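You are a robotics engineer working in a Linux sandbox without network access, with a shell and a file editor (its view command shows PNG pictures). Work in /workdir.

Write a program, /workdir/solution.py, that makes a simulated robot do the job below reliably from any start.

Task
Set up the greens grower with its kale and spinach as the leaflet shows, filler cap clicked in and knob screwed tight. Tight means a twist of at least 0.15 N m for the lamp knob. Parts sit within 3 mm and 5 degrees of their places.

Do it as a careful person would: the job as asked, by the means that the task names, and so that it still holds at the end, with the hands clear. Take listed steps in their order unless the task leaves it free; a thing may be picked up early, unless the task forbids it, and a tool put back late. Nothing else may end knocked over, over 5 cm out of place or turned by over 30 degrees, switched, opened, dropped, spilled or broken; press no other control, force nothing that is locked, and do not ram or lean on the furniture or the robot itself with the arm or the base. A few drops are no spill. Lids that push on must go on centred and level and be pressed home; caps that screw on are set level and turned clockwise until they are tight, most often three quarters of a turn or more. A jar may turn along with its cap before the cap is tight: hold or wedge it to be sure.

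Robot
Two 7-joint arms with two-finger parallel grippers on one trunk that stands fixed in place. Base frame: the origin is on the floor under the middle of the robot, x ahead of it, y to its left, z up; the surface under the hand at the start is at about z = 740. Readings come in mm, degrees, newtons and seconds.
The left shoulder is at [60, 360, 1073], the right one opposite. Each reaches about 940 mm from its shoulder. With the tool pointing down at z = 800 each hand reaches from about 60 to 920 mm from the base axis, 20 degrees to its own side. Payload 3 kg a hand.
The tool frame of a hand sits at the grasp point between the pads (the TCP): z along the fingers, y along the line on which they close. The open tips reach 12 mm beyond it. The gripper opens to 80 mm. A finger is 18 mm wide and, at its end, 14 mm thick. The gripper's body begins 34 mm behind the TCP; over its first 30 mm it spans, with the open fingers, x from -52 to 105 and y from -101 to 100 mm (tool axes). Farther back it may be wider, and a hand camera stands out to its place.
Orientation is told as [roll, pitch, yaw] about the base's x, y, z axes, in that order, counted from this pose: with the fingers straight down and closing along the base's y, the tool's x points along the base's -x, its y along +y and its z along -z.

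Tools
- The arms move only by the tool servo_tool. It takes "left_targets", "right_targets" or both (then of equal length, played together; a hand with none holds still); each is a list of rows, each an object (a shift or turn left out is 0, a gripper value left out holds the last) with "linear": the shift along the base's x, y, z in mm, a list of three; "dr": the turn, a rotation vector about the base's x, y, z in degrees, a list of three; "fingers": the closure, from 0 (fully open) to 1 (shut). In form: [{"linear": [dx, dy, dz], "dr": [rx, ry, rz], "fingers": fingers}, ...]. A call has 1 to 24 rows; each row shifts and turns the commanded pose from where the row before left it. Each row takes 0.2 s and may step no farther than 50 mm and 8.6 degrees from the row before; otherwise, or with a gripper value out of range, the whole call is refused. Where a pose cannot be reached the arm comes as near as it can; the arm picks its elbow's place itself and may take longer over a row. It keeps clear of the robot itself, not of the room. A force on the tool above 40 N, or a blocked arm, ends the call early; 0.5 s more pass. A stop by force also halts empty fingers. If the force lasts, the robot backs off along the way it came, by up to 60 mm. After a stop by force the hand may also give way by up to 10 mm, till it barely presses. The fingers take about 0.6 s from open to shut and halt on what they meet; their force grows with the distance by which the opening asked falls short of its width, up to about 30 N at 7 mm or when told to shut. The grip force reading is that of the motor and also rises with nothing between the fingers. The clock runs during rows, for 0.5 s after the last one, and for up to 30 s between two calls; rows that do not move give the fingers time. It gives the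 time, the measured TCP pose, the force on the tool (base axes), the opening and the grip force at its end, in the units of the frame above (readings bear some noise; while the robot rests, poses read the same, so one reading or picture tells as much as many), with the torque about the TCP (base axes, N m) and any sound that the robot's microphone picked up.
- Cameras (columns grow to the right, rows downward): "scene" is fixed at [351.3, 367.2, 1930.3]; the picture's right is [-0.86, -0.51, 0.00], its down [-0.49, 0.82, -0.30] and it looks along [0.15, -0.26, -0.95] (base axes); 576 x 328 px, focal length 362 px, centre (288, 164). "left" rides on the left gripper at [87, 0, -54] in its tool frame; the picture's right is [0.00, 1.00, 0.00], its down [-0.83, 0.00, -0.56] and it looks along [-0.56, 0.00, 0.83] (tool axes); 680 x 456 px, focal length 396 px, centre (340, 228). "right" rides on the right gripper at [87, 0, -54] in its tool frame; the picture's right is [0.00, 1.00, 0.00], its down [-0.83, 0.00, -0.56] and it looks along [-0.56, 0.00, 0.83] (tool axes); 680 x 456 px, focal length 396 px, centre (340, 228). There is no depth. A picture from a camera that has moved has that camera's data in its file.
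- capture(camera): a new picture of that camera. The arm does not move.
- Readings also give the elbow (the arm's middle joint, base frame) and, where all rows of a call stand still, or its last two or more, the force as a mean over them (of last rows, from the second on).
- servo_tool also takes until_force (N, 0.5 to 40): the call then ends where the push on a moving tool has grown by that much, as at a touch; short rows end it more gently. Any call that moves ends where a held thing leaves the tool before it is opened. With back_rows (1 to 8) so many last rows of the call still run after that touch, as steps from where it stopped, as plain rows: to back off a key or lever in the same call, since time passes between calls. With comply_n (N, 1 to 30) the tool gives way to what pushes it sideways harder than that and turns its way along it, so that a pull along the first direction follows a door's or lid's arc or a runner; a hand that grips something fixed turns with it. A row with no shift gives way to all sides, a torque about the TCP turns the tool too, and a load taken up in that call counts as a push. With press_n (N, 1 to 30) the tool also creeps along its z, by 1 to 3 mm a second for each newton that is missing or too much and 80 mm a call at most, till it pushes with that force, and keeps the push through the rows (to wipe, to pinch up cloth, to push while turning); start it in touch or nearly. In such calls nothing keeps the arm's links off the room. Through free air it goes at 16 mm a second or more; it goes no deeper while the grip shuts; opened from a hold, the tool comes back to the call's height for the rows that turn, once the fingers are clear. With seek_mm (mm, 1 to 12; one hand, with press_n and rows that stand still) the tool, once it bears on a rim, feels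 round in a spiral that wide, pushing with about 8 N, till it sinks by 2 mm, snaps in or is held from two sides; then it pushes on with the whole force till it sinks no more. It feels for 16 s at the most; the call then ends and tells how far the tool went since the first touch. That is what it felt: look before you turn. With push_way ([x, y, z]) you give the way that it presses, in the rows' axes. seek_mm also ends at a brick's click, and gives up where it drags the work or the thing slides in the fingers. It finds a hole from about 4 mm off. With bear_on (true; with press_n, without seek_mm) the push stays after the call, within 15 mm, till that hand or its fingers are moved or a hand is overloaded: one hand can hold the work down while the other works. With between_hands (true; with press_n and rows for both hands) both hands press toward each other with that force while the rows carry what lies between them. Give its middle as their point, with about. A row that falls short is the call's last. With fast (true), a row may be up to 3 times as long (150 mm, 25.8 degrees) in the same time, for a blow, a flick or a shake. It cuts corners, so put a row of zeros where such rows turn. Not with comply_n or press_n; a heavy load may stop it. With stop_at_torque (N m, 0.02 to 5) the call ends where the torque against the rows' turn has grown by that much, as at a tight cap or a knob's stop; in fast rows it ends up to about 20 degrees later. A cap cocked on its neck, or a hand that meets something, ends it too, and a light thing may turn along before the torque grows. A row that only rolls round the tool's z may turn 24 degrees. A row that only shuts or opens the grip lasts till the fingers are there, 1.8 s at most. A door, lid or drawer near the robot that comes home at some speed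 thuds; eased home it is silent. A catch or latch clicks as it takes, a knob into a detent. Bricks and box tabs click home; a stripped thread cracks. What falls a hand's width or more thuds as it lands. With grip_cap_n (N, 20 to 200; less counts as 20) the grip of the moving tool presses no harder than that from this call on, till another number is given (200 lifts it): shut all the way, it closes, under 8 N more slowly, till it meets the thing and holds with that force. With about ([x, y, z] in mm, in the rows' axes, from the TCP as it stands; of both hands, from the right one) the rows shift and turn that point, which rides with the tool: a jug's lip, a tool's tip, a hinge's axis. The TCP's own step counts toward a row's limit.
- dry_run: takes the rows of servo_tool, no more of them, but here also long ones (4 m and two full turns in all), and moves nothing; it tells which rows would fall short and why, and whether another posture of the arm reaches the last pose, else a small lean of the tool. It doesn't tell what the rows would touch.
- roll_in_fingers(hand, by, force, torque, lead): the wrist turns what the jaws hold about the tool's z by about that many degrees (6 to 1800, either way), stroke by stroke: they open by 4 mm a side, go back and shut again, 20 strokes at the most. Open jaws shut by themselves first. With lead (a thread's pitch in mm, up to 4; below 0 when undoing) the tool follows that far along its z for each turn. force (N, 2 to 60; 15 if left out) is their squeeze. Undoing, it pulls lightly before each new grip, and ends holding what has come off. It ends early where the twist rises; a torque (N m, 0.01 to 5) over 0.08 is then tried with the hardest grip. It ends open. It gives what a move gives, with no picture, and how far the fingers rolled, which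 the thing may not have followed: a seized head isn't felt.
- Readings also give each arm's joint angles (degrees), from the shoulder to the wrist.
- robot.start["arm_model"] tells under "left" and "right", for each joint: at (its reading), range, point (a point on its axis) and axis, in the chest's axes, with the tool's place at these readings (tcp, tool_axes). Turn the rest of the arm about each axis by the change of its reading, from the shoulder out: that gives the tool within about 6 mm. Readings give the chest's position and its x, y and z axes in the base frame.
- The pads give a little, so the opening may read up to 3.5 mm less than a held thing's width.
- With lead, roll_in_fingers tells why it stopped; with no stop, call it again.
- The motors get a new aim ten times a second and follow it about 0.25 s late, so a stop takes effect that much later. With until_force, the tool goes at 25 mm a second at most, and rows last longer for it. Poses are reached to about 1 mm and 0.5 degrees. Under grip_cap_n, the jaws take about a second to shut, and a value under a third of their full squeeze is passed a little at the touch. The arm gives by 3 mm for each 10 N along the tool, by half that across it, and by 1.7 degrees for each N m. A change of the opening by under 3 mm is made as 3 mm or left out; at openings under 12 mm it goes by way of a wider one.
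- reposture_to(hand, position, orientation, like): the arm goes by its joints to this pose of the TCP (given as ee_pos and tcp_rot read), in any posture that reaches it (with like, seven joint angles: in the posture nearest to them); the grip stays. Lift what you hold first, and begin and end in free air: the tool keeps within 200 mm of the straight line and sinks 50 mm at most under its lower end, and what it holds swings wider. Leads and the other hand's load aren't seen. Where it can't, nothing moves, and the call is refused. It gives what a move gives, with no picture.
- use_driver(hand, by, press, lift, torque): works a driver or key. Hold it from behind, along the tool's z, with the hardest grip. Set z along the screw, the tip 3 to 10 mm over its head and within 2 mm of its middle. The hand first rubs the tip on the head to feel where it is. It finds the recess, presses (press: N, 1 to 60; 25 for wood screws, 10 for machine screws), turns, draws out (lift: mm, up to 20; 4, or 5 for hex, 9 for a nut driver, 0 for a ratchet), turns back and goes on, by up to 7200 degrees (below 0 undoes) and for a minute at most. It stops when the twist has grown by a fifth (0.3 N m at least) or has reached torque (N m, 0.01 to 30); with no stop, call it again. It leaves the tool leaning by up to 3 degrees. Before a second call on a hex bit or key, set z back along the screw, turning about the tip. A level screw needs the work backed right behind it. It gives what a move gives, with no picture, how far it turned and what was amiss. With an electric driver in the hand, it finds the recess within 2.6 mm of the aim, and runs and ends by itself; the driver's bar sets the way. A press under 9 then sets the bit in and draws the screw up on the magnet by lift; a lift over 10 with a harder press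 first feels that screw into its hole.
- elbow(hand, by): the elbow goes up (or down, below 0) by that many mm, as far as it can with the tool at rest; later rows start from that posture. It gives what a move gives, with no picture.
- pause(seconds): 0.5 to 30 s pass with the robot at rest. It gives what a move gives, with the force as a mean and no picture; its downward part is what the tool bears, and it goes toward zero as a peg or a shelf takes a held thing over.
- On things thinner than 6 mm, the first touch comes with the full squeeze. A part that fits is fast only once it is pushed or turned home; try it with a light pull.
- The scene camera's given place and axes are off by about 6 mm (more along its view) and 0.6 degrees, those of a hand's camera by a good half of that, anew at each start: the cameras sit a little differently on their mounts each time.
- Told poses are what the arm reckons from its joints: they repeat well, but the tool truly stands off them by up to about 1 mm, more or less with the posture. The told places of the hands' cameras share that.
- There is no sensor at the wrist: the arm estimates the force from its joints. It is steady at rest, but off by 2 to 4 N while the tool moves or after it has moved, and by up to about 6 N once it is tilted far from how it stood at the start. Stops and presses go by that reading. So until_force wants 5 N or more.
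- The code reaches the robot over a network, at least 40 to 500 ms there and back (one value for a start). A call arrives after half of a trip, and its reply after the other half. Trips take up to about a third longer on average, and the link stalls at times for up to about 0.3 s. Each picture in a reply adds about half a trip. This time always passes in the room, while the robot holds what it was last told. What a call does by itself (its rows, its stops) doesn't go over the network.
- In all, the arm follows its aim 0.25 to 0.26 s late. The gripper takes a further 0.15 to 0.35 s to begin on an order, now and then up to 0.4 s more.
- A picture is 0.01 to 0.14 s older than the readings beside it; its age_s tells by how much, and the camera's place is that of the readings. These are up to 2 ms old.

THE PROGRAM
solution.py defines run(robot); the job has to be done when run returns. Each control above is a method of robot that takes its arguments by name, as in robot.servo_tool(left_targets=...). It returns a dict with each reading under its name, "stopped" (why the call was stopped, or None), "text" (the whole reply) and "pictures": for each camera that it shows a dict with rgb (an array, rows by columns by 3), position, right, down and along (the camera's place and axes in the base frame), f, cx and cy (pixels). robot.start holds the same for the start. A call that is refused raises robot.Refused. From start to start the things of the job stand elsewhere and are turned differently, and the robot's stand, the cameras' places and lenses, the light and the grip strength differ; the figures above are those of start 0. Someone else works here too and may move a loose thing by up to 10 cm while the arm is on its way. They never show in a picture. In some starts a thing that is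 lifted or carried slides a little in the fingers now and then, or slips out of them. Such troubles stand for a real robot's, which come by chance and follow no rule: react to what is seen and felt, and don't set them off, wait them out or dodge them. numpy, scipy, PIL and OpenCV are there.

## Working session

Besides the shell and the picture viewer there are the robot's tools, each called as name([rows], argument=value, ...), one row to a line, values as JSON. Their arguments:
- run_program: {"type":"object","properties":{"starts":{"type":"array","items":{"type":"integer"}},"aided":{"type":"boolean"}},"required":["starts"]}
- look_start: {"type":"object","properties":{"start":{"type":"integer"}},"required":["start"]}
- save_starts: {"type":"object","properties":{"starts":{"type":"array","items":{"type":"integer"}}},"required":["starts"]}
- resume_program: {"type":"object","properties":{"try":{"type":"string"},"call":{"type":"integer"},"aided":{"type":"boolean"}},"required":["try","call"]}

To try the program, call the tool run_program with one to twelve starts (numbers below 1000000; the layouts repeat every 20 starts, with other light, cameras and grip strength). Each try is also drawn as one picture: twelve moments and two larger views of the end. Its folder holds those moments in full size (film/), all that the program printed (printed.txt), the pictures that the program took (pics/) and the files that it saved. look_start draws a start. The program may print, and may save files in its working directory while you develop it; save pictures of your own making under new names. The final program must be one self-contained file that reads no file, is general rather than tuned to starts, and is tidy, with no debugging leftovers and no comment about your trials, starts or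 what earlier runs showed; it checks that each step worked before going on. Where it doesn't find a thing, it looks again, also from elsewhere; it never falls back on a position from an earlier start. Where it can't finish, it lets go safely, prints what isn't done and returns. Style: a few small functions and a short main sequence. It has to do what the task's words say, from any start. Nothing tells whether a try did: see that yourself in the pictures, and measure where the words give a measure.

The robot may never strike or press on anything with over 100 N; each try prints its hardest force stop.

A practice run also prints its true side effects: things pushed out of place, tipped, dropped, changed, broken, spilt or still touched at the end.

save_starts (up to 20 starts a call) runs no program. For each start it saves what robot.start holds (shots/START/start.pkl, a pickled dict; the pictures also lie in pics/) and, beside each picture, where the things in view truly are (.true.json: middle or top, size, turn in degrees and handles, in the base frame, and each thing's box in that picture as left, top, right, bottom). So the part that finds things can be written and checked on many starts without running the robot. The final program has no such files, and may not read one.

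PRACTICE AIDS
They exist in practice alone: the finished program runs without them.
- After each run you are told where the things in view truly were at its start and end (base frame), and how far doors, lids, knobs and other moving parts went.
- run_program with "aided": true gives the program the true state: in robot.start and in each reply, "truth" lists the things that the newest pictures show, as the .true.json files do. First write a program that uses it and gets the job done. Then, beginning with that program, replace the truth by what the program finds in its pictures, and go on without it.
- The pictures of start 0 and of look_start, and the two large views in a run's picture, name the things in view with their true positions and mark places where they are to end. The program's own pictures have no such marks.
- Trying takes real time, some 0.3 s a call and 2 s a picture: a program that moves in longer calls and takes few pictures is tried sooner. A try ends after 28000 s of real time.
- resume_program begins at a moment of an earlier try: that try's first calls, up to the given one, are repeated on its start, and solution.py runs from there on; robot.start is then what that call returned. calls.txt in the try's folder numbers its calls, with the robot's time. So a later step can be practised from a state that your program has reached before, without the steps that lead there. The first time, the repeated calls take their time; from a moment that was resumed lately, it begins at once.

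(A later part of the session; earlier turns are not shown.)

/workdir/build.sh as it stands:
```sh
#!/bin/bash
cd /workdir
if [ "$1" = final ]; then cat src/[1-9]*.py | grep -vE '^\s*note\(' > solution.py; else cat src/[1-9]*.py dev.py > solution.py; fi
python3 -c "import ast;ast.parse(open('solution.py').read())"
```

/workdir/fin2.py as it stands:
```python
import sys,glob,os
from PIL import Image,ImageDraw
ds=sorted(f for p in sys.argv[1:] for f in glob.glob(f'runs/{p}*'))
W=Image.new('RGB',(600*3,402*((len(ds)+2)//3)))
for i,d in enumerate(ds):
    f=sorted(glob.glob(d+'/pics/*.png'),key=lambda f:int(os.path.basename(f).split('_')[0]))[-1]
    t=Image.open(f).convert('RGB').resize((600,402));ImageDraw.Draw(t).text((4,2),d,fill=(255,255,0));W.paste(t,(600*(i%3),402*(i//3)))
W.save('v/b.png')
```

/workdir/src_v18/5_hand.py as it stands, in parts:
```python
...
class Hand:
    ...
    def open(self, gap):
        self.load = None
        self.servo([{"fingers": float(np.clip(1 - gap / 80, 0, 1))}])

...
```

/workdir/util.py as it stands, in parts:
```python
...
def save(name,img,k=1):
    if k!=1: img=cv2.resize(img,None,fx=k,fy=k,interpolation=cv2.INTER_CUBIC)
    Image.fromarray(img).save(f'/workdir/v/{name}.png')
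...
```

View /workdir/v/a.png

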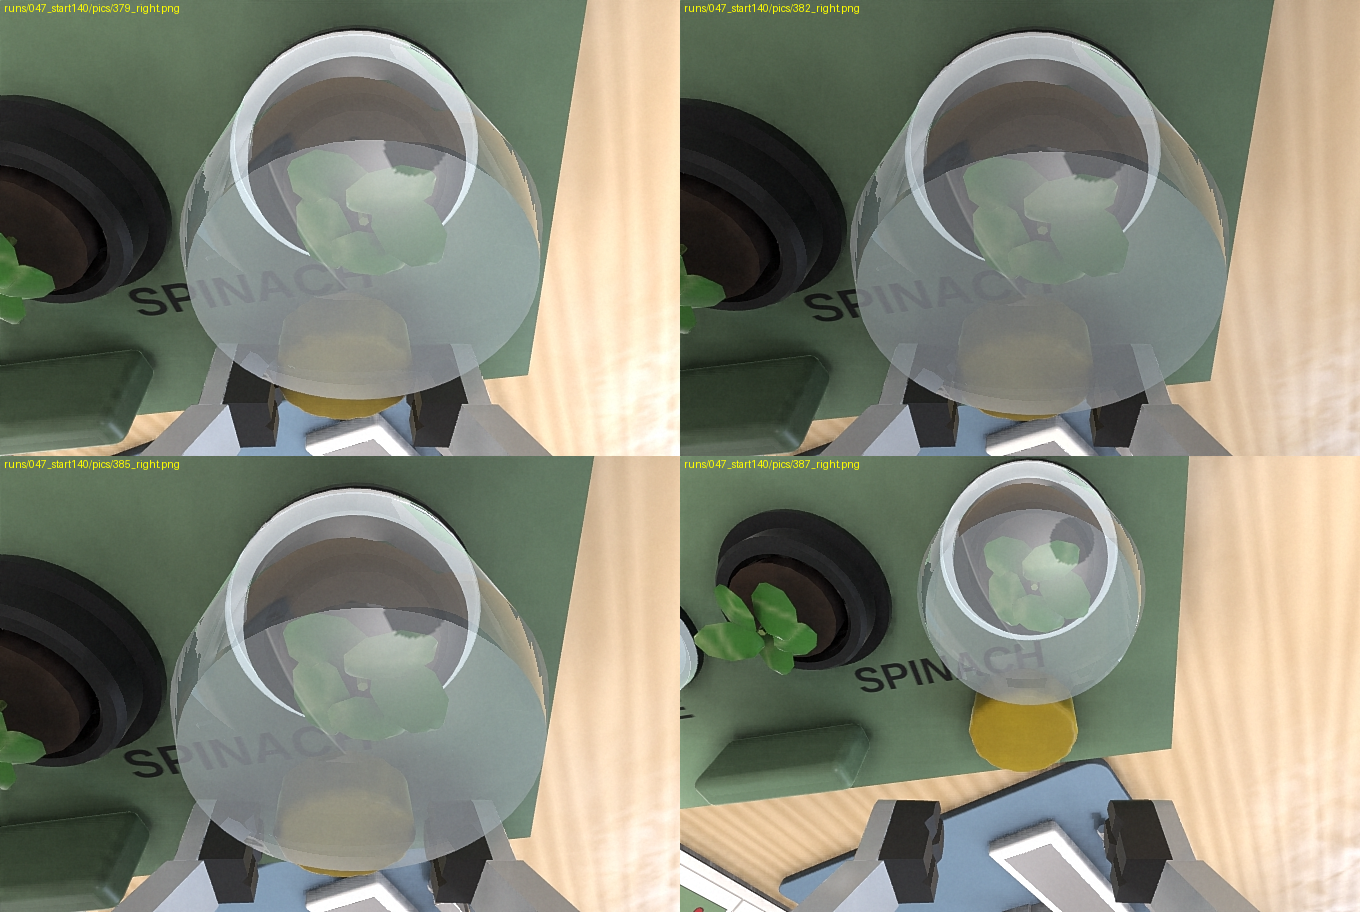

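```bash
cd /workdir; cat runs/047_start140/pics/379_right.json; cat > solution.py <<'E'
import numpy as np
def run(robot):
    def s(r): print(r['right_ee_pos'],r['right_tcp_rot'],r['right_wrist_force'],r['right_finger_gap'],r['stopped'],r['text'].partition('heard')[2]);return r
    r=s(robot.start);d=np.array([503.2,153.7,841.2])-r['right_ee_pos']
    s(robot.servo_tool(right_targets=[{'linear':(d/2).tolist()}]*2));robot.capture(camera='right')
    s(robot.servo_tool(right_targets=[{'linear':[0,0,-23.3/12]}]*12,until_force=6));robot.capture(camera='right')
    s(robot.servo_tool(right_targets=[{}]*10,press_n=26,push_way=[0,0,-1]));robot.capture(camera='right')
    s(robot.servo_tool(right_targets=[{'fingers':0.48}]))
    s(robot.servo_tool(right_targets=[{'linear':[0,0,12.5]}]*4));robot.capture(camera='right')
E
```

```text
{"position": [465.6, 76.1, 885.9], "right": [-0.8987, 0.4386, 0.0012], "down": [0.3608, 0.7376, 0.5708], "along": [0.2494, 0.5133, -0.8211], "f": 396.2, "cx": 340.0, "cy": 228.0, "age_s": 0.032}
```

resume_program(try="046_start140", call=338)

```text
start 140: the program ran to its end; ended at 563 s after 9 calls; force stops 0; side effects: none; picture: runs/048_start140/film.png
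truly, at the start (base frame, mm): grower tank middle [565.0, 81.0, 775.0], turned 164.0 degrees; water pump middle [762.0, -115.0, 771.0], turned -111.0 degrees; planting deck middle [722.0, 420.0, 765.0], turned -85.0 degrees; net basket middle [543.0, -132.0, 774.0], turned -90.0 degrees; kale plug middle [662.0, -82.0, 765.0], turned 172.0 degrees; clear dome middle [678.0, -142.0, 767.0], turned -127.0 degrees; net basket middle [564.0, -215.0, 774.0], turned 15.0 degrees; kale plug middle [617.0, -132.0, 773.0], turned -90.0 degrees; clear dome middle [696.0, -213.0, 767.0], turned -76.0 degrees; net basket middle [543.0, -276.0, 774.0], turned -90.0 degrees; spinach plug middle [713.0, -364.0, 773.0], turned 5.0 degrees; clear dome middle [674.0, -311.0, 767.0], turned 98.0 degrees; net basket middle [349.0, -187.0, 766.0], turned -85.0 degrees; spinach plug middle [620.0, -171.0, 773.0], turned -93.0 degrees; clear dome middle [818.0, -327.0, 764.0], turned -176.0 degrees; water gauge middle [763.0, -348.0, 784.0], turned -90.0 degrees
truly, at the end (base frame, mm): grower tank middle [565.0, 81.0, 775.0], turned 164.0 degrees; planting deck middle [571.0, 99.0, 820.0], turned 164.0 degrees; net basket middle [595.0, 73.0, 801.0], turned -74.0 degrees; clear dome middle [595.0, 73.0, 837.0], turned -152.0 degrees; net basket middle [537.0, 90.0, 801.0], turned 37.0 degrees; clear dome middle [253.0, 218.0, 759.0], turned -163.0 degrees; spinach plug middle [537.0, 89.0, 804.0], turned 57.0 degrees; net basket middle [479.0, 107.0, 801.0], turned -70.0 degrees; spinach plug middle [478.0, 107.0, 804.0], turned -71.0 degrees; clear dome middle [479.0, 107.0, 837.0], turned -152.0 degrees; water gauge middle [657.0, 109.0, 795.0], turned -26.0 degrees; lamp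 post middle [510.0, 405.0, 763.0], turned 27.0 degrees; lamp hood middle [592.0, 409.0, 760.0], turned -85.0 degrees; filler cap middle [503.0, 153.0, 818.0], turned 16.0 degrees; slate blue board middle [637.0, 413.0, 749.0], turned -85.0 degrees; slate blue board middle [655.0, -240.0, 754.0], turned -90.0 degrees
[503.3, 153.3, 859.4] [0.1, -0.6, 64.0] [-0.2, -0.9, 0.0] 31.9 None 
[502.6, 153.8, 841.0] [0.0, -0.6, 64.0] [-0.2, 0.7, -0.9] 31.9 None 
[502.9, 153.9, 833.0] [0.1, -0.5, 64.0] [-0.3, -0.3, -0.3] 31.9 stopped in row 7 (right hand): the force on the tool changed by as much as was asked; the commanded pose now lies on the row's line, as far along as the tool got 
[503.1, 153.8, 831.3] [0.0, -0.8, 63.9] [-8.9, -9.9, 25.5] 31.9 None : snap, thud
[503.2, 153.7, 831.3] [0.0, -0.8, 63.9] [-0.4, 0.1, -1.0] 41.8 None 
[502.8, 153.6, 866.9] [0.0, -0.7, 63.9] [-0.3, -1.0, -1.9] 41.8 None
```

```bash
cd /workdir; python3 - <<'E'
from PIL import Image,ImageDraw
import glob,os
fs=['runs/046_start140/pics/375_right.png']+sorted(glob.glob('runs/048_start140/pics/*right.png'))[-4:-1]
W=Image.new('RGB',(680*2,456*2))
for i,n in enumerate(fs):
    t=Image.open(n).convert('RGB');ImageDraw.Draw(t).text((4,2),n,fill=(255,255,0));W.paste(t,(680*(i%2),456*(i//2)))
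W.save('v/a.png')
E
```

```text
(no output)
```

View /workdir/v/a.png

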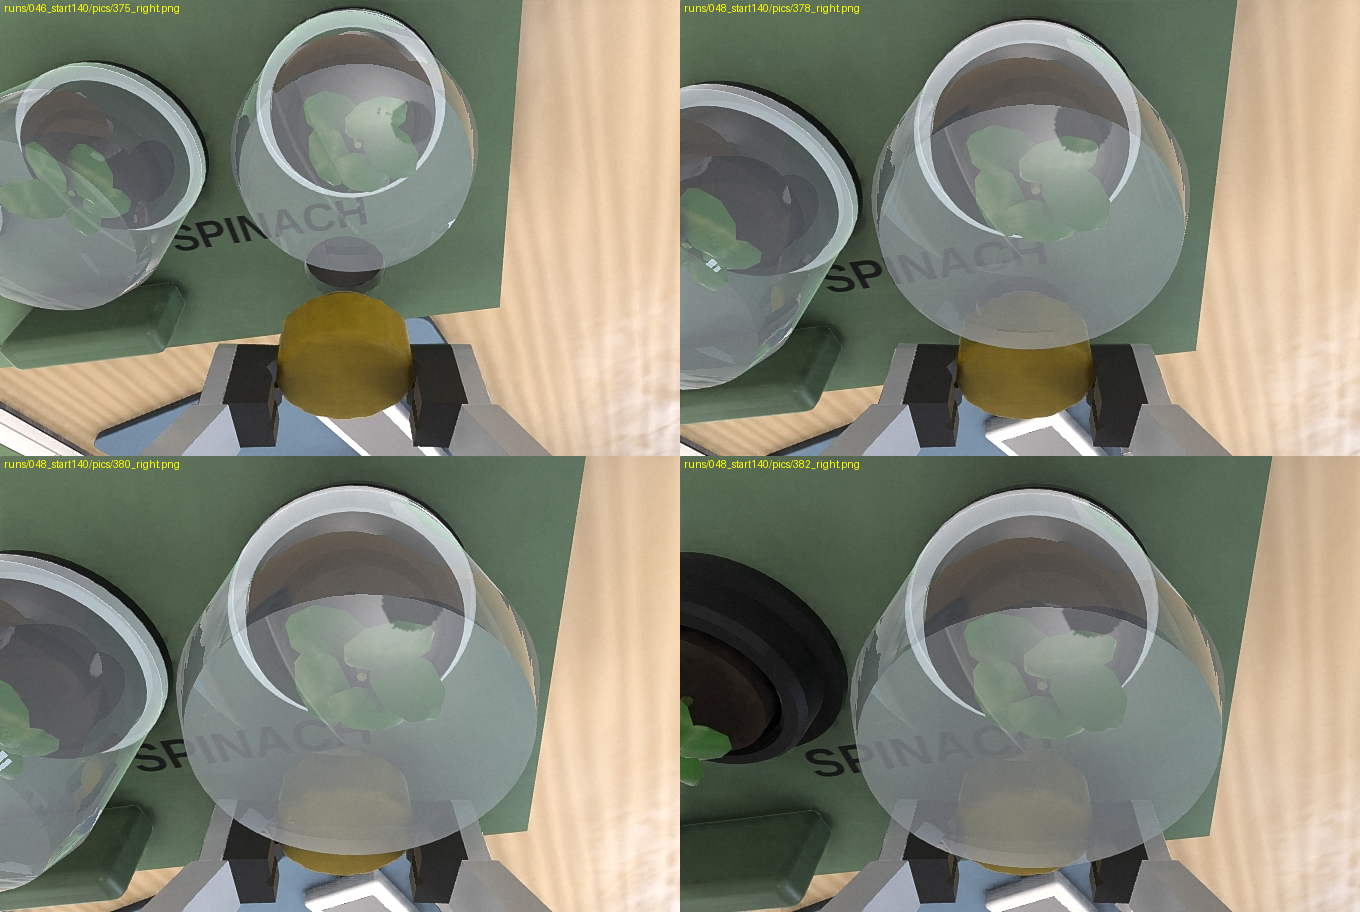

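```bash
cd /workdir; cat > solution.py <<'E'
import numpy as np
def run(robot):
    def s(r): print(r['right_ee_pos'],r['right_tcp_rot'],r['right_wrist_force'],r['right_finger_gap'],r['stopped'],r['text'].partition('heard')[2]);return r
    r=s(robot.start);d=np.array([503.2,153.7,841.2])-r['right_ee_pos']
    s(robot.servo_tool(right_targets=[{'dr':[0,0,8]}]*4))
    s(robot.servo_tool(right_targets=[{'linear':(d/2).tolist()}]*2));s(robot.pause(seconds=5))
    s(robot.servo_tool(right_targets=[{'linear':[0,0,-23.3/12]}]*12,until_force=6))
    s(robot.servo_tool(right_targets=[{}]*10,press_n=26,push_way=[0,0,-1]))
    s(robot.servo_tool(right_targets=[{'fingers':0.48}]))
    s(robot.servo_tool(right_targets=[{'linear':[0,0,12.5]}]*4));robot.capture(camera='right')
E
```

```text
(no output)
```

resume_program(try="046_start140", call=338)

```text
start 140: the program ran to its end; ended at 570 s after 8 calls; force stops 0; side effects: none; picture: runs/049_start140/film.png
truly, at the start (base frame, mm): grower tank middle [565.0, 81.0, 775.0], turned 164.0 degrees; water pump middle [762.0, -115.0, 771.0], turned -111.0 degrees; planting deck middle [722.0, 420.0, 765.0], turned -85.0 degrees; net basket middle [543.0, -132.0, 774.0], turned -90.0 degrees; kale plug middle [662.0, -82.0, 765.0], turned 172.0 degrees; clear dome middle [678.0, -142.0, 767.0], turned -127.0 degrees; net basket middle [564.0, -215.0, 774.0], turned 15.0 degrees; kale plug middle [617.0, -132.0, 773.0], turned -90.0 degrees; clear dome middle [696.0, -213.0, 767.0], turned -76.0 degrees; net basket middle [543.0, -276.0, 774.0], turned -90.0 degrees; spinach plug middle [713.0, -364.0, 773.0], turned 5.0 degrees; clear dome middle [674.0, -311.0, 767.0], turned 98.0 degrees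; net basket middle [349.0, -187.0, 766.0], turned -85.0 degrees; spinach plug middle [620.0, -171.0, 773.0], turned -93.0 degrees; clear dome middle [818.0, -327.0, 764.0], turned -176.0 degrees; water gauge middle [763.0, -348.0, 784.0], turned -90.0 degrees
truly, at the end (base frame, mm): grower tank middle [565.0, 81.0, 775.0], turned 164.0 degrees; planting deck middle [571.0, 99.0, 820.0], turned 164.0 degrees; net basket middle [595.0, 73.0, 801.0], turned -74.0 degrees; clear dome middle [595.0, 73.0, 837.0], turned -152.0 degrees; net basket middle [537.0, 90.0, 801.0], turned 23.0 degrees; clear dome middle [524.0, 84.0, 841.0], turned 117.0 degrees; spinach plug middle [537.0, 91.0, 804.0], turned 29.0 degrees; net basket middle [478.0, 107.0, 801.0], turned -70.0 degrees; spinach plug middle [477.0, 107.0, 804.0], turned -71.0 degrees; clear dome middle [477.0, 108.0, 837.0], turned -154.0 degrees; water gauge middle [657.0, 109.0, 795.0], turned -26.0 degrees; lamp post middle [510.0, 405.0, 763.0], turned 27.0 degrees; lamp hood middle [592.0, 409.0, 760.0], turned -85.0 degrees; filler cap middle [503.0, 153.0, 818.0], turned 48.0 degrees; slate blue board middle [637.0, 413.0, 749.0], turned -85.0 degrees; slate blue board middle [655.0, -240.0, 754.0], turned -90.0 degrees
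[503.2, 153.3, 859.5] [0.1, -0.6, 64.0] [-0.2, -0.9, 0.0] 31.9 None 
[502.9, 153.3, 859.2] [0.0, -0.4, 95.9] [-0.2, 0.9, -2.4] 31.9 None 
[503.1, 154.2, 841.3] [0.0, -0.4, 95.9] [0.1, 1.7, -1.0] 31.9 None 
[503.0, 153.7, 840.5] [0.0, -0.4, 95.8] [0.3, 1.2, -0.9] 31.9 None 
[502.8, 153.7, 832.9] [0.0, -0.4, 95.8] [-0.7, 0.5, -1.1] 31.9 stopped in row 7 (right hand): the force on the tool changed by as much as was asked; the commanded pose now lies on the row's line, as far along as the tool got 
[502.4, 154.1, 831.4] [0.0, -0.5, 95.8] [-10.9, -11.7, 26.2] 31.9 None : snap
[502.3, 154.0, 831.4] [0.0, -0.4, 95.8] [-0.6, 0.9, -1.0] 41.8 None 
[503.1, 153.9, 868.4] [0.0, -0.5, 95.8] [-0.3, 0.1, 0.4] 41.8 None
```

```bash
cd /workdir; cat > solution.py <<'E'
import numpy as np
def run(robot):
    def s(r):
        print(r['time_s'],r['right_ee_pos'],r['right_wrist_force'],r['stopped'],r['text'].partition('heard')[2])
        for t in r.get('truth',[]):
            if any(k in str(t.get('name')) for k in ('dome','basket','plug','deck')): print('   ',str(t)[:200])
    s(robot.capture(camera='right'))
    robot.pause(seconds=20)
    s(robot.capture(camera='right'))
    robot.servo_tool(right_targets=[{'linear':[0,0,40]}]*2)
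    s(robot.capture(camera='right'))
E
```

```text
(no output)
```

resume_program(try="046_start140", call=338, aided=true)

```text
start 140: the program crashed; ended at 553 s after 1 calls; force stops 0; side effects: grower cap is still touched; picture: runs/050_start140/film.png
truly, at the start (base frame, mm): grower tank middle [565.0, 81.0, 775.0], turned 164.0 degrees; water pump middle [762.0, -115.0, 771.0], turned -111.0 degrees; planting deck middle [722.0, 420.0, 765.0], turned -85.0 degrees; net basket middle [543.0, -132.0, 774.0], turned -90.0 degrees; kale plug middle [662.0, -82.0, 765.0], turned 172.0 degrees; clear dome middle [678.0, -142.0, 767.0], turned -127.0 degrees; net basket middle [564.0, -215.0, 774.0], turned 15.0 degrees; kale plug middle [617.0, -132.0, 773.0], turned -90.0 degrees; clear dome middle [696.0, -213.0, 767.0], turned -76.0 degrees; net basket middle [543.0, -276.0, 774.0], turned -90.0 degrees; spinach plug middle [713.0, -364.0, 773.0], turned 5.0 degrees; clear dome middle [674.0, -311.0, 767.0], turned 98.0 degrees; net basket middle [349.0, -187.0, 766.0], turned -85.0 degrees; spinach plug middle [620.0, -171.0, 773.0], turned -93.0 degrees; clear dome middle [818.0, -327.0, 764.0], turned -176.0 degrees; water gauge middle [763.0, -348.0, 784.0], turned -90.0 degrees
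truly, at the end (base frame, mm): grower tank middle [565.0, 81.0, 775.0], turned 164.0 degrees; planting deck middle [570.0, 99.0, 820.0], turned 164.0 degrees; net basket middle [595.0, 73.0, 801.0], turned -73.0 degrees; net basket middle [537.0, 90.0, 801.0], turned 40.0 degrees; clear dome middle [537.0, 90.0, 837.0], turned -62.0 degrees; spinach plug middle [536.0, 89.0, 804.0], turned 48.0 degrees; net basket middle [478.0, 106.0, 801.0], turned -70.0 degrees; spinach plug middle [478.0, 106.0, 804.0], turned -71.0 degrees; clear dome middle [479.0, 106.0, 837.0], turned -152.0 degrees; water gauge middle [657.0, 109.0, 795.0], turned -26.0 degrees; lamp post middle [510.0, 405.0, 763.0], turned 27.0 degrees; lamp hood middle [592.0, 409.0, 760.0], turned -85.0 degrees; filler cap middle [503.0, 153.0, 846.0], turned 16.0 degrees; slate blue board middle [637.0, 413.0, 749.0], turned -85.0 degrees; slate blue board middle [655.0, -240.0, 754.0], turned -90.0 degrees
Traceback (most recent call last):
  File "solution.py", line 7, in run
    s(robot.capture(camera='right'))
    ~^^^^^^^^^^^^^^^^^^^^^^^^^^^^^^^
  File "solution.py", line 4, in s
    print(r['time_s'],r['right_ee_pos'],r['right_wrist_force'],r['stopped'],r['text'].partition('heard')[2])
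          ~^^^^^^^^^^
KeyError: 'time_s'
```

```bash
cd /workdir; ./build.sh final; cmp solution.py runs/046_start140/solution.py && echo same
```

```text
same
```

run_program(starts=[149,150,151,152,153,154])

```text
start 149: the program ran to its end; ended at 1130 s after 564 calls; force stops 0; side effects: none; picture: runs/051_start149/film.png
truly, at the start (base frame, mm): grower tank middle [592.0, 73.0, 775.0], turned 6.0 degrees; water pump middle [713.0, -132.0, 771.0], turned -90.0 degrees; planting deck middle [680.0, 330.0, 765.0], turned -89.0 degrees; net basket middle [493.0, -132.0, 774.0], turned -90.0 degrees; kale plug middle [567.0, -276.0, 773.0], turned -90.0 degrees; clear dome middle [641.0, -132.0, 767.0], turned -90.0 degrees; net basket middle [493.0, -204.0, 774.0], turned -90.0 degrees; kale plug middle [572.0, -174.0, 773.0], turned 134.0 degrees; clear dome middle [641.0, -204.0, 767.0], turned -90.0 degrees; net basket middle [493.0, -276.0, 774.0], turned -90.0 degrees; spinach plug middle [588.0, -324.0, 773.0], turned -104.0 degrees; clear dome middle [641.0, -276.0, 767.0], turned -90.0 degrees; net basket middle [394.0, -144.0, 766.0], turned -57.0 degrees; spinach plug middle [548.0, -234.0, 773.0], turned -116.0 degrees; clear dome middle [641.0, -348.0, 767.0], turned -90.0 degrees; water gauge middle [713.0, -348.0, 784.0], turned -90.0 degrees
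truly, at the end (base frame, mm): grower tank middle [592.0, 73.0, 775.0], turned 6.0 degrees; planting deck middle [595.0, 56.0, 820.0], turned 6.0 degrees; net basket middle [504.0, 64.0, 801.0], turned -75.0 degrees; kale plug middle [563.0, 70.0, 804.0], turned -17.0 degrees; clear dome middle [504.0, 64.0, 837.0], turned -86.0 degrees; net basket middle [564.0, 70.0, 801.0], turned -64.0 degrees; kale plug middle [503.0, 64.0, 804.0], turned 160.0 degrees; clear dome middle [563.0, 70.0, 837.0], turned -85.0 degrees; net basket middle [623.0, 77.0, 801.0], turned -55.0 degrees; spinach plug middle [623.0, 76.0, 804.0], turned -63.0 degrees; clear dome middle [682.0, 83.0, 837.0], turned -76.0 degrees; spinach plug middle [683.0, 84.0, 804.0], turned -105.0 degrees; clear dome middle [623.0, 77.0, 837.0], turned -106.0 degrees; water gauge middle [519.0, 15.0, 795.0], turned -4.0 degrees; lamp post middle [586.0, 131.0, 863.0], turned -84.0 degrees; lamp hood middle [590.0, 93.0, 941.0], turned 5.0 degrees
Trying the basket again, as the fingers missed the basket.
Trying the basket again, as the fingers missed the basket.
Trying the basket again, as the fingers missed the basket.
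Trying the basket again, as the fingers missed the basket.
Trying the basket again, as the fingers missed the basket.
Trying the basket again, as the fingers missed the basket.

start 150: the program ran to its end; ended at 915 s after 426 calls; force stops 0; side effects: none; picture: runs/051_start150/film.png
truly, at the start (base frame, mm): grower tank middle [571.0, 75.0, 775.0], turned 172.0 degrees; water pump middle [763.0, -132.0, 771.0], turned -90.0 degrees; planting deck middle [728.0, 379.0, 765.0], turned -95.0 degrees; net basket middle [543.0, -132.0, 774.0], turned -90.0 degrees; kale plug middle [617.0, -276.0, 773.0], turned -90.0 degrees; clear dome middle [691.0, -132.0, 767.0], turned -90.0 degrees; net basket middle [543.0, -204.0, 774.0], turned -90.0 degrees; kale plug middle [631.0, -113.0, 773.0], turned 175.0 degrees; clear dome middle [691.0, -204.0, 767.0], turned -90.0 degrees; net basket middle [525.0, -299.0, 774.0], turned 68.0 degrees; spinach plug middle [590.0, -360.0, 773.0], turned 143.0 degrees; clear dome middle [691.0, -276.0, 767.0], turned -90.0 degrees; net basket middle [397.0, -256.0, 766.0], turned 8.0 degrees; spinach plug middle [595.0, -193.0, 773.0], turned -129.0 degrees; clear dome middle [691.0, -348.0, 767.0], turned -90.0 degrees; water gauge middle [763.0, -348.0, 784.0], turned -90.0 degrees
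truly, at the end (base frame, mm): grower tank middle [571.0, 74.0, 775.0], turned 172.0 degrees; planting deck middle [574.0, 92.0, 820.0], turned 172.0 degrees; net basket middle [601.0, 71.0, 801.0], turned -78.0 degrees; kale plug middle [601.0, 72.0, 804.0], turned -69.0 degrees; clear dome middle [660.0, 61.0, 837.0], turned -99.0 degrees; kale plug middle [661.0, 61.0, 804.0], turned 177.0 degrees; clear dome middle [602.0, 71.0, 837.0], turned -162.0 degrees; net basket middle [542.0, 79.0, 801.0], turned 89.0 degrees; spinach plug middle [482.0, 88.0, 804.0], turned -169.0 degrees; clear dome middle [482.0, 87.0, 837.0], turned -71.0 degrees; net basket middle [482.0, 87.0, 801.0], turned 37.0 degrees; spinach plug middle [542.0, 79.0, 804.0], turned -116.0 degrees; clear dome middle [542.0, 79.0, 837.0], turned -100.0 degrees; lamp post middle [562.0, 17.0, 863.0], turned 82.0 degrees; lamp hood middle [569.0, 55.0, 941.0], turned 170.0 degrees; filler cap middle [499.0, 136.0, 818.0], turned -91.0 degrees

start 151: the program ran to its end; ended at 965 s after 514 calls; force stops 0; side effects: none; picture: runs/051_start151/film.png
truly, at the start (base frame, mm): grower tank middle [619.0, 170.0, 775.0], turned 156.0 degrees; water pump middle [813.0, -32.0, 771.0], turned -90.0 degrees; planting deck middle [768.0, 462.0, 765.0], turned -97.0 degrees; net basket middle [593.0, -32.0, 774.0], turned -90.0 degrees; kale plug middle [667.0, -176.0, 773.0], turned -90.0 degrees; clear dome middle [744.0, -8.0, 767.0], turned 6.0 degrees; net basket middle [593.0, -104.0, 774.0], turned -90.0 degrees; kale plug middle [676.0, -47.0, 773.0], turned 106.0 degrees; clear dome middle [776.0, -107.0, 767.0], turned -49.0 degrees; net basket middle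 [593.0, -176.0, 774.0], turned -90.0 degrees; spinach plug middle [667.0, -248.0, 773.0], turned -90.0 degrees; clear dome middle [741.0, -176.0, 767.0], turned -90.0 degrees; net basket middle [420.0, -39.0, 766.0], turned 172.0 degrees; spinach plug middle [660.0, -133.0, 773.0], turned 153.0 degrees; clear dome middle [720.0, -297.0, 765.0], turned 8.0 degrees; water gauge middle [813.0, -248.0, 784.0], turned -90.0 degrees
truly, at the end (base frame, mm): grower tank middle [561.0, 131.0, 775.0], turned 146.0 degrees; planting deck middle [571.0, 147.0, 820.0], turned 146.0 degrees; net basket middle [536.0, 148.0, 801.0], turned -111.0 degrees; kale plug middle [587.0, 114.0, 804.0], turned -101.0 degrees; clear dome middle [536.0, 148.0, 837.0], turned 10.0 degrees; net basket middle [586.0, 115.0, 801.0], turned -92.0 degrees; kale plug middle [635.0, 81.0, 804.0], turned 121.0 degrees; clear dome middle [636.0, 81.0, 837.0], turned -65.0 degrees; spinach plug middle [485.0, 182.0, 804.0], turned -63.0 degrees; clear dome middle [586.0, 115.0, 837.0], turned -94.0 degrees; net basket middle [486.0, 182.0, 801.0], turned -129.0 degrees; spinach plug middle [537.0, 148.0, 804.0], turned 179.0 degrees; clear dome middle [486.0, 181.0, 837.0], turned 104.0 degrees; lamp post middle [529.0, 83.0, 863.0], turned 56.0 degrees; lamp hood middle [551.0, 114.0, 941.0], turned 144.0 degrees; lamp knob middle [530.0, 84.0, 964.0], turned 17.0 degrees
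Trying the basket again, as the basket is not where it was.
Trying the dome again, as the fingers touched something above the dome.

start 152: the program ran to its end; ended at 895 s after 478 calls; force stops 0; side effects: none; picture: runs/051_start152/film.png
truly, at the start (base frame, mm): grower tank middle [605.0, 160.0, 775.0], turned -90.0 degrees; water pump middle [713.0, -32.0, 771.0], turned -90.0 degrees; planting deck middle [678.0, 455.0, 765.0], turned -93.0 degrees; net basket middle [493.0, -32.0, 774.0], turned -90.0 degrees; kale plug middle [542.0, -56.0, 773.0], turned -173.0 degrees; clear dome middle [616.0, -11.0, 767.0], turned 85.0 degrees; net basket middle [493.0, -104.0, 774.0], turned -90.0 degrees; kale plug middle [725.0, 37.0, 765.0], turned -48.0 degrees; clear dome middle [659.0, -88.0, 767.0], turned 171.0 degrees; net basket middle [493.0, -176.0, 774.0], turned -90.0 degrees; spinach plug middle [788.0, -128.0, 751.0], turned 86.0 degrees; clear dome middle [641.0, -176.0, 767.0], turned -90.0 degrees; net basket middle [469.0, -260.0, 774.0], turned 32.0 degrees; spinach plug middle [553.0, -151.0, 773.0], turned 150.0 degrees; clear dome middle [626.0, -242.0, 767.0], turned -154.0 degrees; water gauge middle [713.0, -248.0, 784.0], turned -90.0 degrees
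truly, at the end (base frame, mm): grower tank middle [514.0, 170.0, 775.0], turned -90.0 degrees; planting deck middle [497.0, 170.0, 820.0], turned -90.0 degrees; net basket middle [515.0, 200.0, 801.0], turned -72.0 degrees; kale plug middle [516.0, 201.0, 804.0], turned -154.0 degrees; clear dome middle [515.0, 80.0, 837.0], turned 145.0 degrees; net basket middle [515.0, 260.0, 801.0], turned -69.0 degrees; clear dome middle [515.0, 260.0, 837.0], turned -139.0 degrees; net basket middle [515.0, 139.0, 801.0], turned -72.0 degrees; spinach plug middle [516.0, 80.0, 804.0], turned 146.0 degrees; clear dome middle [515.0, 139.0, 837.0], turned -50.0 degrees; spinach plug middle [514.0, 139.0, 804.0], turned 178.0 degrees; clear dome middle [515.0, 200.0, 837.0], turned -115.0 degrees; water gauge middle [465.0, 250.0, 795.0], turned -90.0 degrees; lamp post middle [572.0, 169.0, 863.0], turned -180.0 degrees; lamp hood middle [534.0, 170.0, 941.0], turned -92.0 degrees; filler cap middle [464.0, 90.0, 818.0], turned -100.0 degrees
Trying the basket again, as the fingers missed the basket.

start 153: the program ran to its end; ended at 846 s after 455 calls; force stops 0; side effects: none; picture: runs/051_start153/film.png
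truly, at the start (base frame, mm): grower tank middle [639.0, -3.0, 775.0], turned 164.0 degrees; water pump middle [722.0, -192.0, 771.0], turned 38.0 degrees; planting deck middle [668.0, 297.0, 765.0], turned -85.0 degrees; net basket middle [493.0, -182.0, 774.0], turned -90.0 degrees; kale plug middle [593.0, -293.0, 773.0], turned 87.0 degrees; clear dome middle [641.0, -182.0, 767.0], turned -90.0 degrees; net basket middle [493.0, -254.0, 774.0], turned -90.0 degrees; kale plug middle [568.0, -238.0, 773.0], turned 179.0 degrees; clear dome middle [641.0, -254.0, 767.0], turned -90.0 degrees; net basket middle [493.0, -326.0, 774.0], turned -90.0 degrees; spinach plug middle [757.0, -464.0, 751.0], turned 18.0 degrees; clear dome middle [641.0, -326.0, 767.0], turned -90.0 degrees; net basket middle [352.0, -197.0, 766.0], turned 57.0 degrees; spinach plug middle [544.0, -283.0, 773.0], turned 132.0 degrees; clear dome middle [648.0, -442.0, 766.0], turned -39.0 degrees; water gauge middle [713.0, -398.0, 784.0], turned -90.0 degrees
truly, at the end (base frame, mm): grower tank middle [639.0, -3.0, 775.0], turned 164.0 degrees; planting deck middle [644.0, 15.0, 820.0], turned 164.0 degrees; net basket middle [726.0, -27.0, 801.0], turned -86.0 degrees; kale plug middle [725.0, -28.0, 804.0], turned 120.0 degrees; clear dome middle [609.0, 5.0, 837.0], turned -44.0 degrees; net basket middle [668.0, -11.0, 801.0], turned -77.0 degrees; kale plug middle [668.0, -11.0, 804.0], turned -166.0 degrees; clear dome middle [726.0, -27.0, 837.0], turned -127.0 degrees; net basket middle [610.0, 6.0, 801.0], turned -66.0 degrees; spinach plug middle [553.0, 23.0, 804.0], turned 82.0 degrees; clear dome middle [667.0, -11.0, 837.0], turned -66.0 degrees; spinach plug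 middle [609.0, 6.0, 804.0], turned 143.0 degrees; clear dome middle [552.0, 22.0, 837.0], turned 71.0 degrees; water gauge middle [730.0, 24.0, 795.0], turned -26.0 degrees; lamp post middle [622.0, -59.0, 863.0], turned -16.0 degrees; lamp hood middle [634.0, -21.0, 941.0], turned 162.0 degrees

start 154: the program ran to its end; ended at 908 s after 452 calls; force stops 0; side effects: none; picture: runs/051_start154/film.png
truly, at the start (base frame, mm): grower tank middle [607.0, 4.0, 775.0], turned -177.0 degrees; water pump middle [724.0, -182.0, 771.0], turned 125.0 degrees; planting deck middle [673.0, 299.0, 765.0], turned -88.0 degrees; net basket middle [493.0, -182.0, 774.0], turned -90.0 degrees; kale plug middle [585.0, -270.0, 773.0], turned 179.0 degrees; clear dome middle [641.0, -182.0, 767.0], turned -90.0 degrees; net basket middle [493.0, -254.0, 774.0], turned -90.0 degrees; kale plug middle [552.0, -171.0, 773.0], turned -94.0 degrees; clear dome middle [642.0, -266.0, 767.0], turned 9.0 degrees; net basket middle [577.0, -340.0, 774.0], turned 156.0 degrees; spinach plug middle [567.0, -398.0, 773.0], turned -90.0 degrees; clear dome middle [641.0, -326.0, 767.0], turned -90.0 degrees; net basket middle [340.0, -245.0, 766.0], turned 0.0 degrees; spinach plug middle [553.0, -227.0, 773.0], turned -169.0 degrees; clear dome middle [514.0, -416.0, 767.0], turned -14.0 degrees; water gauge middle [713.0, -398.0, 784.0], turned -90.0 degrees
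truly, at the end (base frame, mm): grower tank middle [607.0, 4.0, 775.0], turned -177.0 degrees; planting deck middle [607.0, 23.0, 820.0], turned -177.0 degrees; net basket middle [638.0, 7.0, 801.0], turned -65.0 degrees; clear dome middle [697.0, 10.0, 837.0], turned -84.0 degrees; net basket middle [577.0, 3.0, 801.0], turned -57.0 degrees; kale plug middle [637.0, 7.0, 804.0], turned -110.0 degrees; clear dome middle [638.0, 6.0, 837.0], turned -58.0 degrees; spinach plug middle [517.0, 0.0, 804.0], turned -47.0 degrees; clear dome middle [577.0, 2.0, 837.0], turned -67.0 degrees; net basket middle [518.0, 0.0, 801.0], turned 13.0 degrees; spinach plug middle [576.0, 3.0, 804.0], turned -137.0 degrees; clear dome middle [518.0, 0.0, 837.0], turned 39.0 degrees; water gauge middle [684.0, 60.0, 795.0], turned -7.0 degrees; lamp post middle [610.0, -54.0, 863.0], turned 3.0 degrees; lamp hood middle [609.0, -15.0, 941.0], turned -179.0 degrees; filler cap middle [525.0, 51.0, 818.0], turned -19.0 degrees
Trying the pump again, as the pump slipped out.
```

```bash
cd /workdir; cmp solution.py runs/051_start149/solution.py && echo same; python3 fin2.py 051_start; ls -d runs/05*
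```

```text
same
runs/050_start140
runs/051_start149
runs/051_start150
runs/051_start151
runs/051_start152
runs/051_start153
runs/051_start154
```

View /workdir/v/b.png

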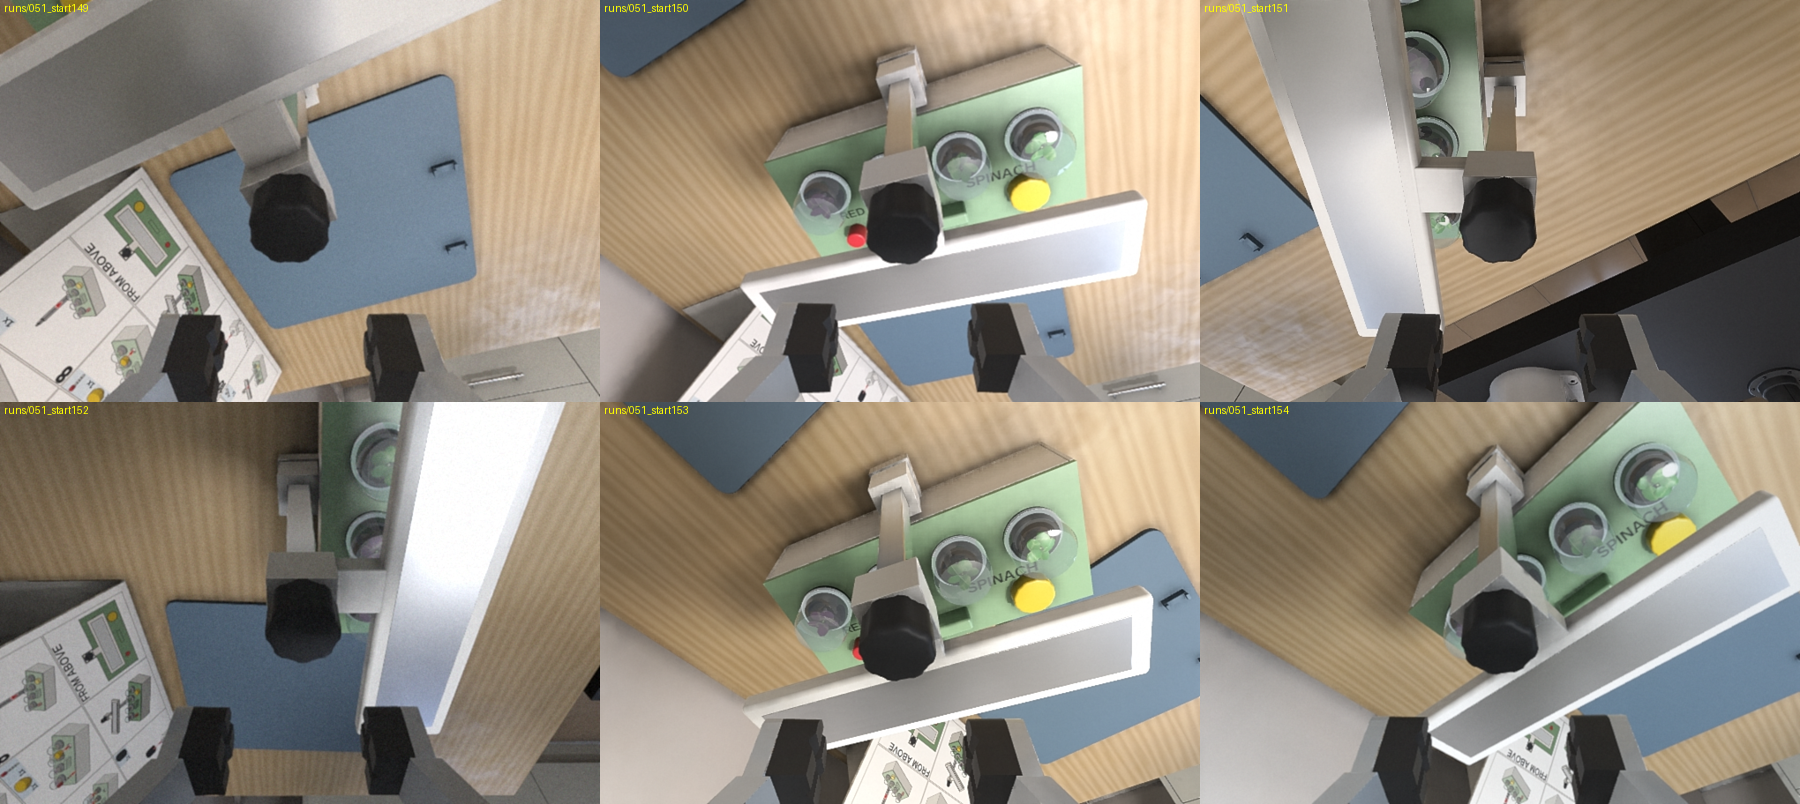

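```bash
cd /workdir; ls runs/051_start149/pics | grep png | tr '\n' ' ' | cut -c1-1800; echo; sed -n 84,260p runs/051_start149/calls.txt | awk '{printf "%s:%s:%s ",$1,$2,substr($4,1,3)}'
```

```text
000_left.png 000_right.png 000_scene.png 003_left.png 006_left.png 008_left.png 011_left.png 014_left.png 017_left.png 019_left.png 022_left.png 026_right.png 029_right.png 032_right.png 034_right.png 037_right.png 039_right.png 042_right.png 044_right.png 047_right.png 049_right.png 052_right.png 056_right.png 065_right.png 067_right.png 073_right.png 077_left.png 080_left.png 084_left.png 092_left.png 095_left.png 100_left.png 107_right.png 115_right.png 117_right.png 123_right.png 128_right.png 136_right.png 138_right.png 144_right.png 149_right.png 157_right.png 159_right.png 164_right.png 170_right.png 180_right.png 182_right.png 184_right.png 186_right.png 189_right.png 193_right.png 203_right.png 205_right.png 207_right.png 209_right.png 211_right.png 216_right.png 225_right.png 227_right.png 230_right.png 232_right.png 234_right.png 238_right.png 248_right.png 250_right.png 252_right.png 254_right.png 256_right.png 261_right.png 270_right.png 272_right.png 275_right.png 277_right.png 279_right.png 281_right.png 283_right.png 286_right.png 290_right.png 299_right.png 301_right.png 304_right.png 306_right.png 308_right.png 312_right.png 319_right.png 321_right.png 327_right.png 332_right.png 339_right.png 341_right.png 347_right.png 352_right.png 359_right.png 361_right.png 366_right.png 372_right.png 379_right.png 381_right.png 386_right.png 391_right.png 399_right.png 401_right.png 406_right.png 411_right.png 418_right.png 421_right.png 426_right.png 431_right.png 438_right.png 440_right.png 446_right.png 451_right.png 458_right.png 460_right.png 465_right.png 470_right.png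 478_right.png 480_right.png 485_right.png 490_right.png 497_right.png 499_right.png 505_right.png 510_right.png 517_right.png 519_right.png 525_right.png 530_left.png 533_left.png 537_left.pn

84:213.8:rep 85:217.1:rep 86:218.2:ser 87:219.3:ser 88:219.6:cap 89:220.6:ser 90:222.6:ser 91:224.4:ser 92:226.5:ser 93:227.8:ser 94:230.2:rep 95:230.4:cap 96:232.5:ser 97:232.7:cap 98:234.0:ser 99:237.5:ser 100:238.8:ser 101:240.4:ser 102:240.6:cap 103:242.2:ser 104:244.8:rep 105:245.7:ser 106:246.8:ser 107:247.0:cap 108:248.9:ser 109:250.8:ser 110:252.8:ser 111:254.2:ser 112:255.6:ser 113:257.8:rep 114:258.0:cap 115:259.5:ser 116:259.7:cap 117:261.0:ser 118:264.5:ser 119:265.9:ser 120:267.4:ser 121:267.6:cap 122:269.1:ser 123:272.1:rep 124:273.8:ser 125:274.9:ser 126:275.2:cap 127:276.2:ser 128:278.2:ser 129:280.2:ser 130:281.5:ser 131:282.9:ser 132:285.5:rep 133:285.8:cap 134:287.1:ser 135:287.3:cap 136:288.6:ser 137:292.2:ser 138:293.5:ser 139:295.1:ser 140:295.3:cap 141:296.6:ser 142:299.6:rep 143:300.5:ser 144:301.6:ser 145:301.8:cap 146:302.9:ser 147:304.9:ser 148:306.9:ser 149:308.2:ser 150:309.5:ser 151:310.9:ser 152:313.1:rep 153:314.4:ser 154:314.6:cap 155:317.6:rep 156:317.9:cap 157:324.5:rep 158:324.8:cap 159:327.5:rep 160:327.8:cap 161:331.0:rep 162:331.2:cap 163:333.9:rep 164:335.2:ser 165:336.3:ser 166:336.5:cap 167:337.6:ser 168:339.6:ser 169:341.1:ser 170:342.5:ser 171:343.9:ser 172:345.2:ser 173:347.4:rep 174:348.9:ser 175:349.1:cap 176:352.1:rep 177:352.4:cap 178:359.1:rep 179:359.3:cap 180:362.1:rep 181:362.3:cap 182:365.5:rep 183:365.7:cap 184:368.4:rep 185:369.7:ser 186:370.8:ser 187:371.1:cap 188:372.1:ser 189:374.1:ser 190:376.1:ser 191:377.4:ser 192:378.7:ser 193:380.1:ser 194:382.3:rep 195:383.6:ser 196:383.8:cap 197:386.8:rep 198:387.0:cap 199:393.7:rep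 200:393.9:cap 201:396.7:rep 202:397.0:cap 203:400.1:rep 204:400.4:cap 205:403.3:rep 206:404.8:ser 207:406.1:ser 208:406.3:cap 209:407.4:ser 210:409.3:ser 211:410.9:ser 212:412.5:ser 213:413.8:ser 214:415.3:ser 215:417.5:rep 216:419.0:ser 217:419.2:cap 218:422.2:rep 219:422.5:cap 220:429.1:rep 221:429.4:cap 222:432.2:rep 223:432.4:cap 224:435.6:rep 225:435.8:cap 226:438.6:rep 227:440.0:ser 228:441.2:ser 229:441.5:cap 230:442.6:ser 231:444.5:ser 232:446.0:ser 233:447.7:ser 234:449.1:ser 235:450.7:ser 236:452.9:rep 237:454.2:ser 238:454.4:cap 239:457.4:rep 240:457.7:cap 241:464.3:rep 242:464.6:cap 243:467.3:rep 244:467.6:cap 245:470.8:rep 246:471.0:cap 247:482.4:rep 248:482.6:cap 249:485.4:rep 250:485.6:cap 251:490.0:rep 252:490.2:cap 253:493.9:rep 254:495.2:ser 255:496.4:ser 256:496.6:cap 257:497.7:ser 258:499.6:ser 259:501.6:ser 260:502.9:ser 
```

View /workdir/runs/051_start149/film.png

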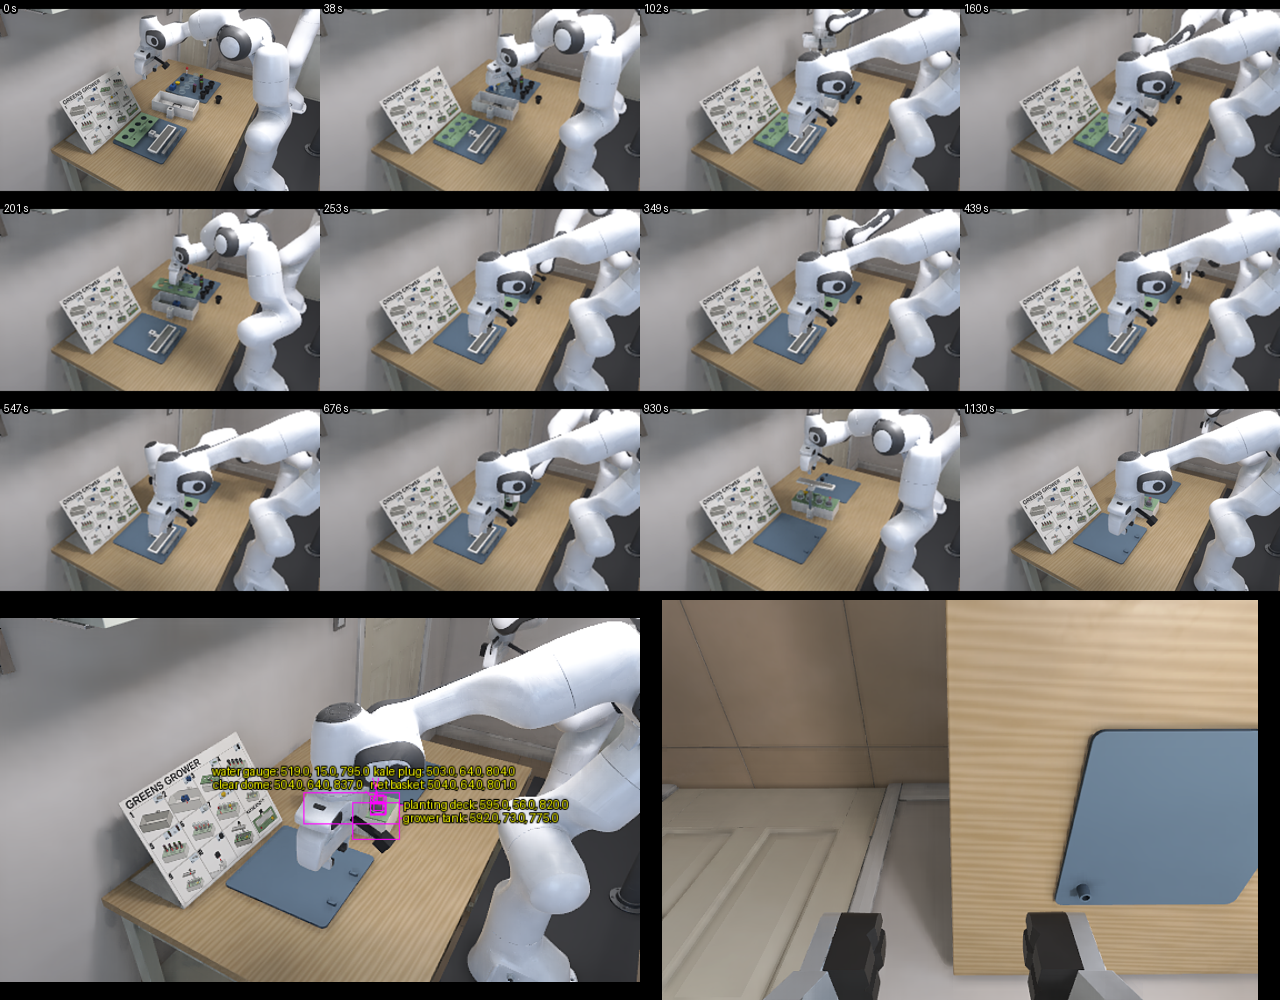

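```bash
cd /workdir; cp solution.py final_v18.py; for n in 149 170 193 216 238 261 290 312; do cat runs/051_start149/pics/${n}_right.json | cut -c1-150; echo; done; cat > solution.py <<'E'
import numpy as np
def run(robot):
    def s(r): print(r['right_ee_pos'],r['right_tcp_rot'],r['right_wrist_force'],r['right_finger_gap'],r['right_finger_force'],r['stopped'],r['text'].partition('heard')[2]);return r
    s(robot.start);robot.capture(camera='right')
    for k in range(4):
        s(robot.servo_tool(right_targets=[{'fingers':1.0},{}],grip_cap_n=200));robot.capture(camera='right')
        s(robot.servo_tool(right_targets=[{'fingers':0.43}]))
        s(robot.servo_tool(right_targets=[{'linear':[0,0,1]},{}]))
    s(robot.servo_tool(right_targets=[{'linear':[0,0,20]}]*2))
E
```

```text
{"position": [409.7, -289.9, 918.9], "right": [-0.1815, 0.9834, 0.0011], "down": [0.8158, 0.1499, 0.5587], "along": [0.5492, 0.1023, -0.8294], "f": 39

{"position": [348.4, -202.4, 921.6], "right": [-0.908, 0.2179, -0.3579], "down": [0.0892, 0.9351, 0.3428], "along": [0.4094, 0.2793, -0.8686], "f": 39

{"position": [322.4, -190.5, 910.3], "right": [-0.7504, 0.5243, -0.4024], "down": [0.3361, 0.827, 0.4508], "along": [0.5692, 0.203, -0.7968], "f": 396

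{"position": [373.7, -204.7, 931.6], "right": [-0.9573, -0.1125, -0.2662], "down": [-0.1805, 0.9521, 0.2472], "along": [0.2257, 0.2847, -0.9317], "f":

{"position": [402.4, -196.8, 937.4], "right": [-0.8947, -0.4244, -0.1391], "down": [-0.4448, 0.8746, 0.193], "along": [0.0397, 0.2346, -0.9713], "f": 

{"position": [295.8, -160.2, 892.1], "right": [-0.3489, 0.858, -0.3769], "down": [0.5831, 0.5136, 0.6295], "along": [0.7337, -0.0001, -0.6795], "f": 3

{"position": [302.5, -159.2, 898.7], "right": [-0.1158, 0.9773, -0.1773], "down": [0.7403, 0.2039, 0.6406], "along": [0.6622, -0.0571, -0.7471], "f": 

{"position": [450.3, -205.6, 925.7], "right": [-0.6755, -0.7372, 0.0155], "down": [-0.6737, 0.6255, 0.3935], "along": [-0.2998, 0.2554, -0.9191], "f":
```

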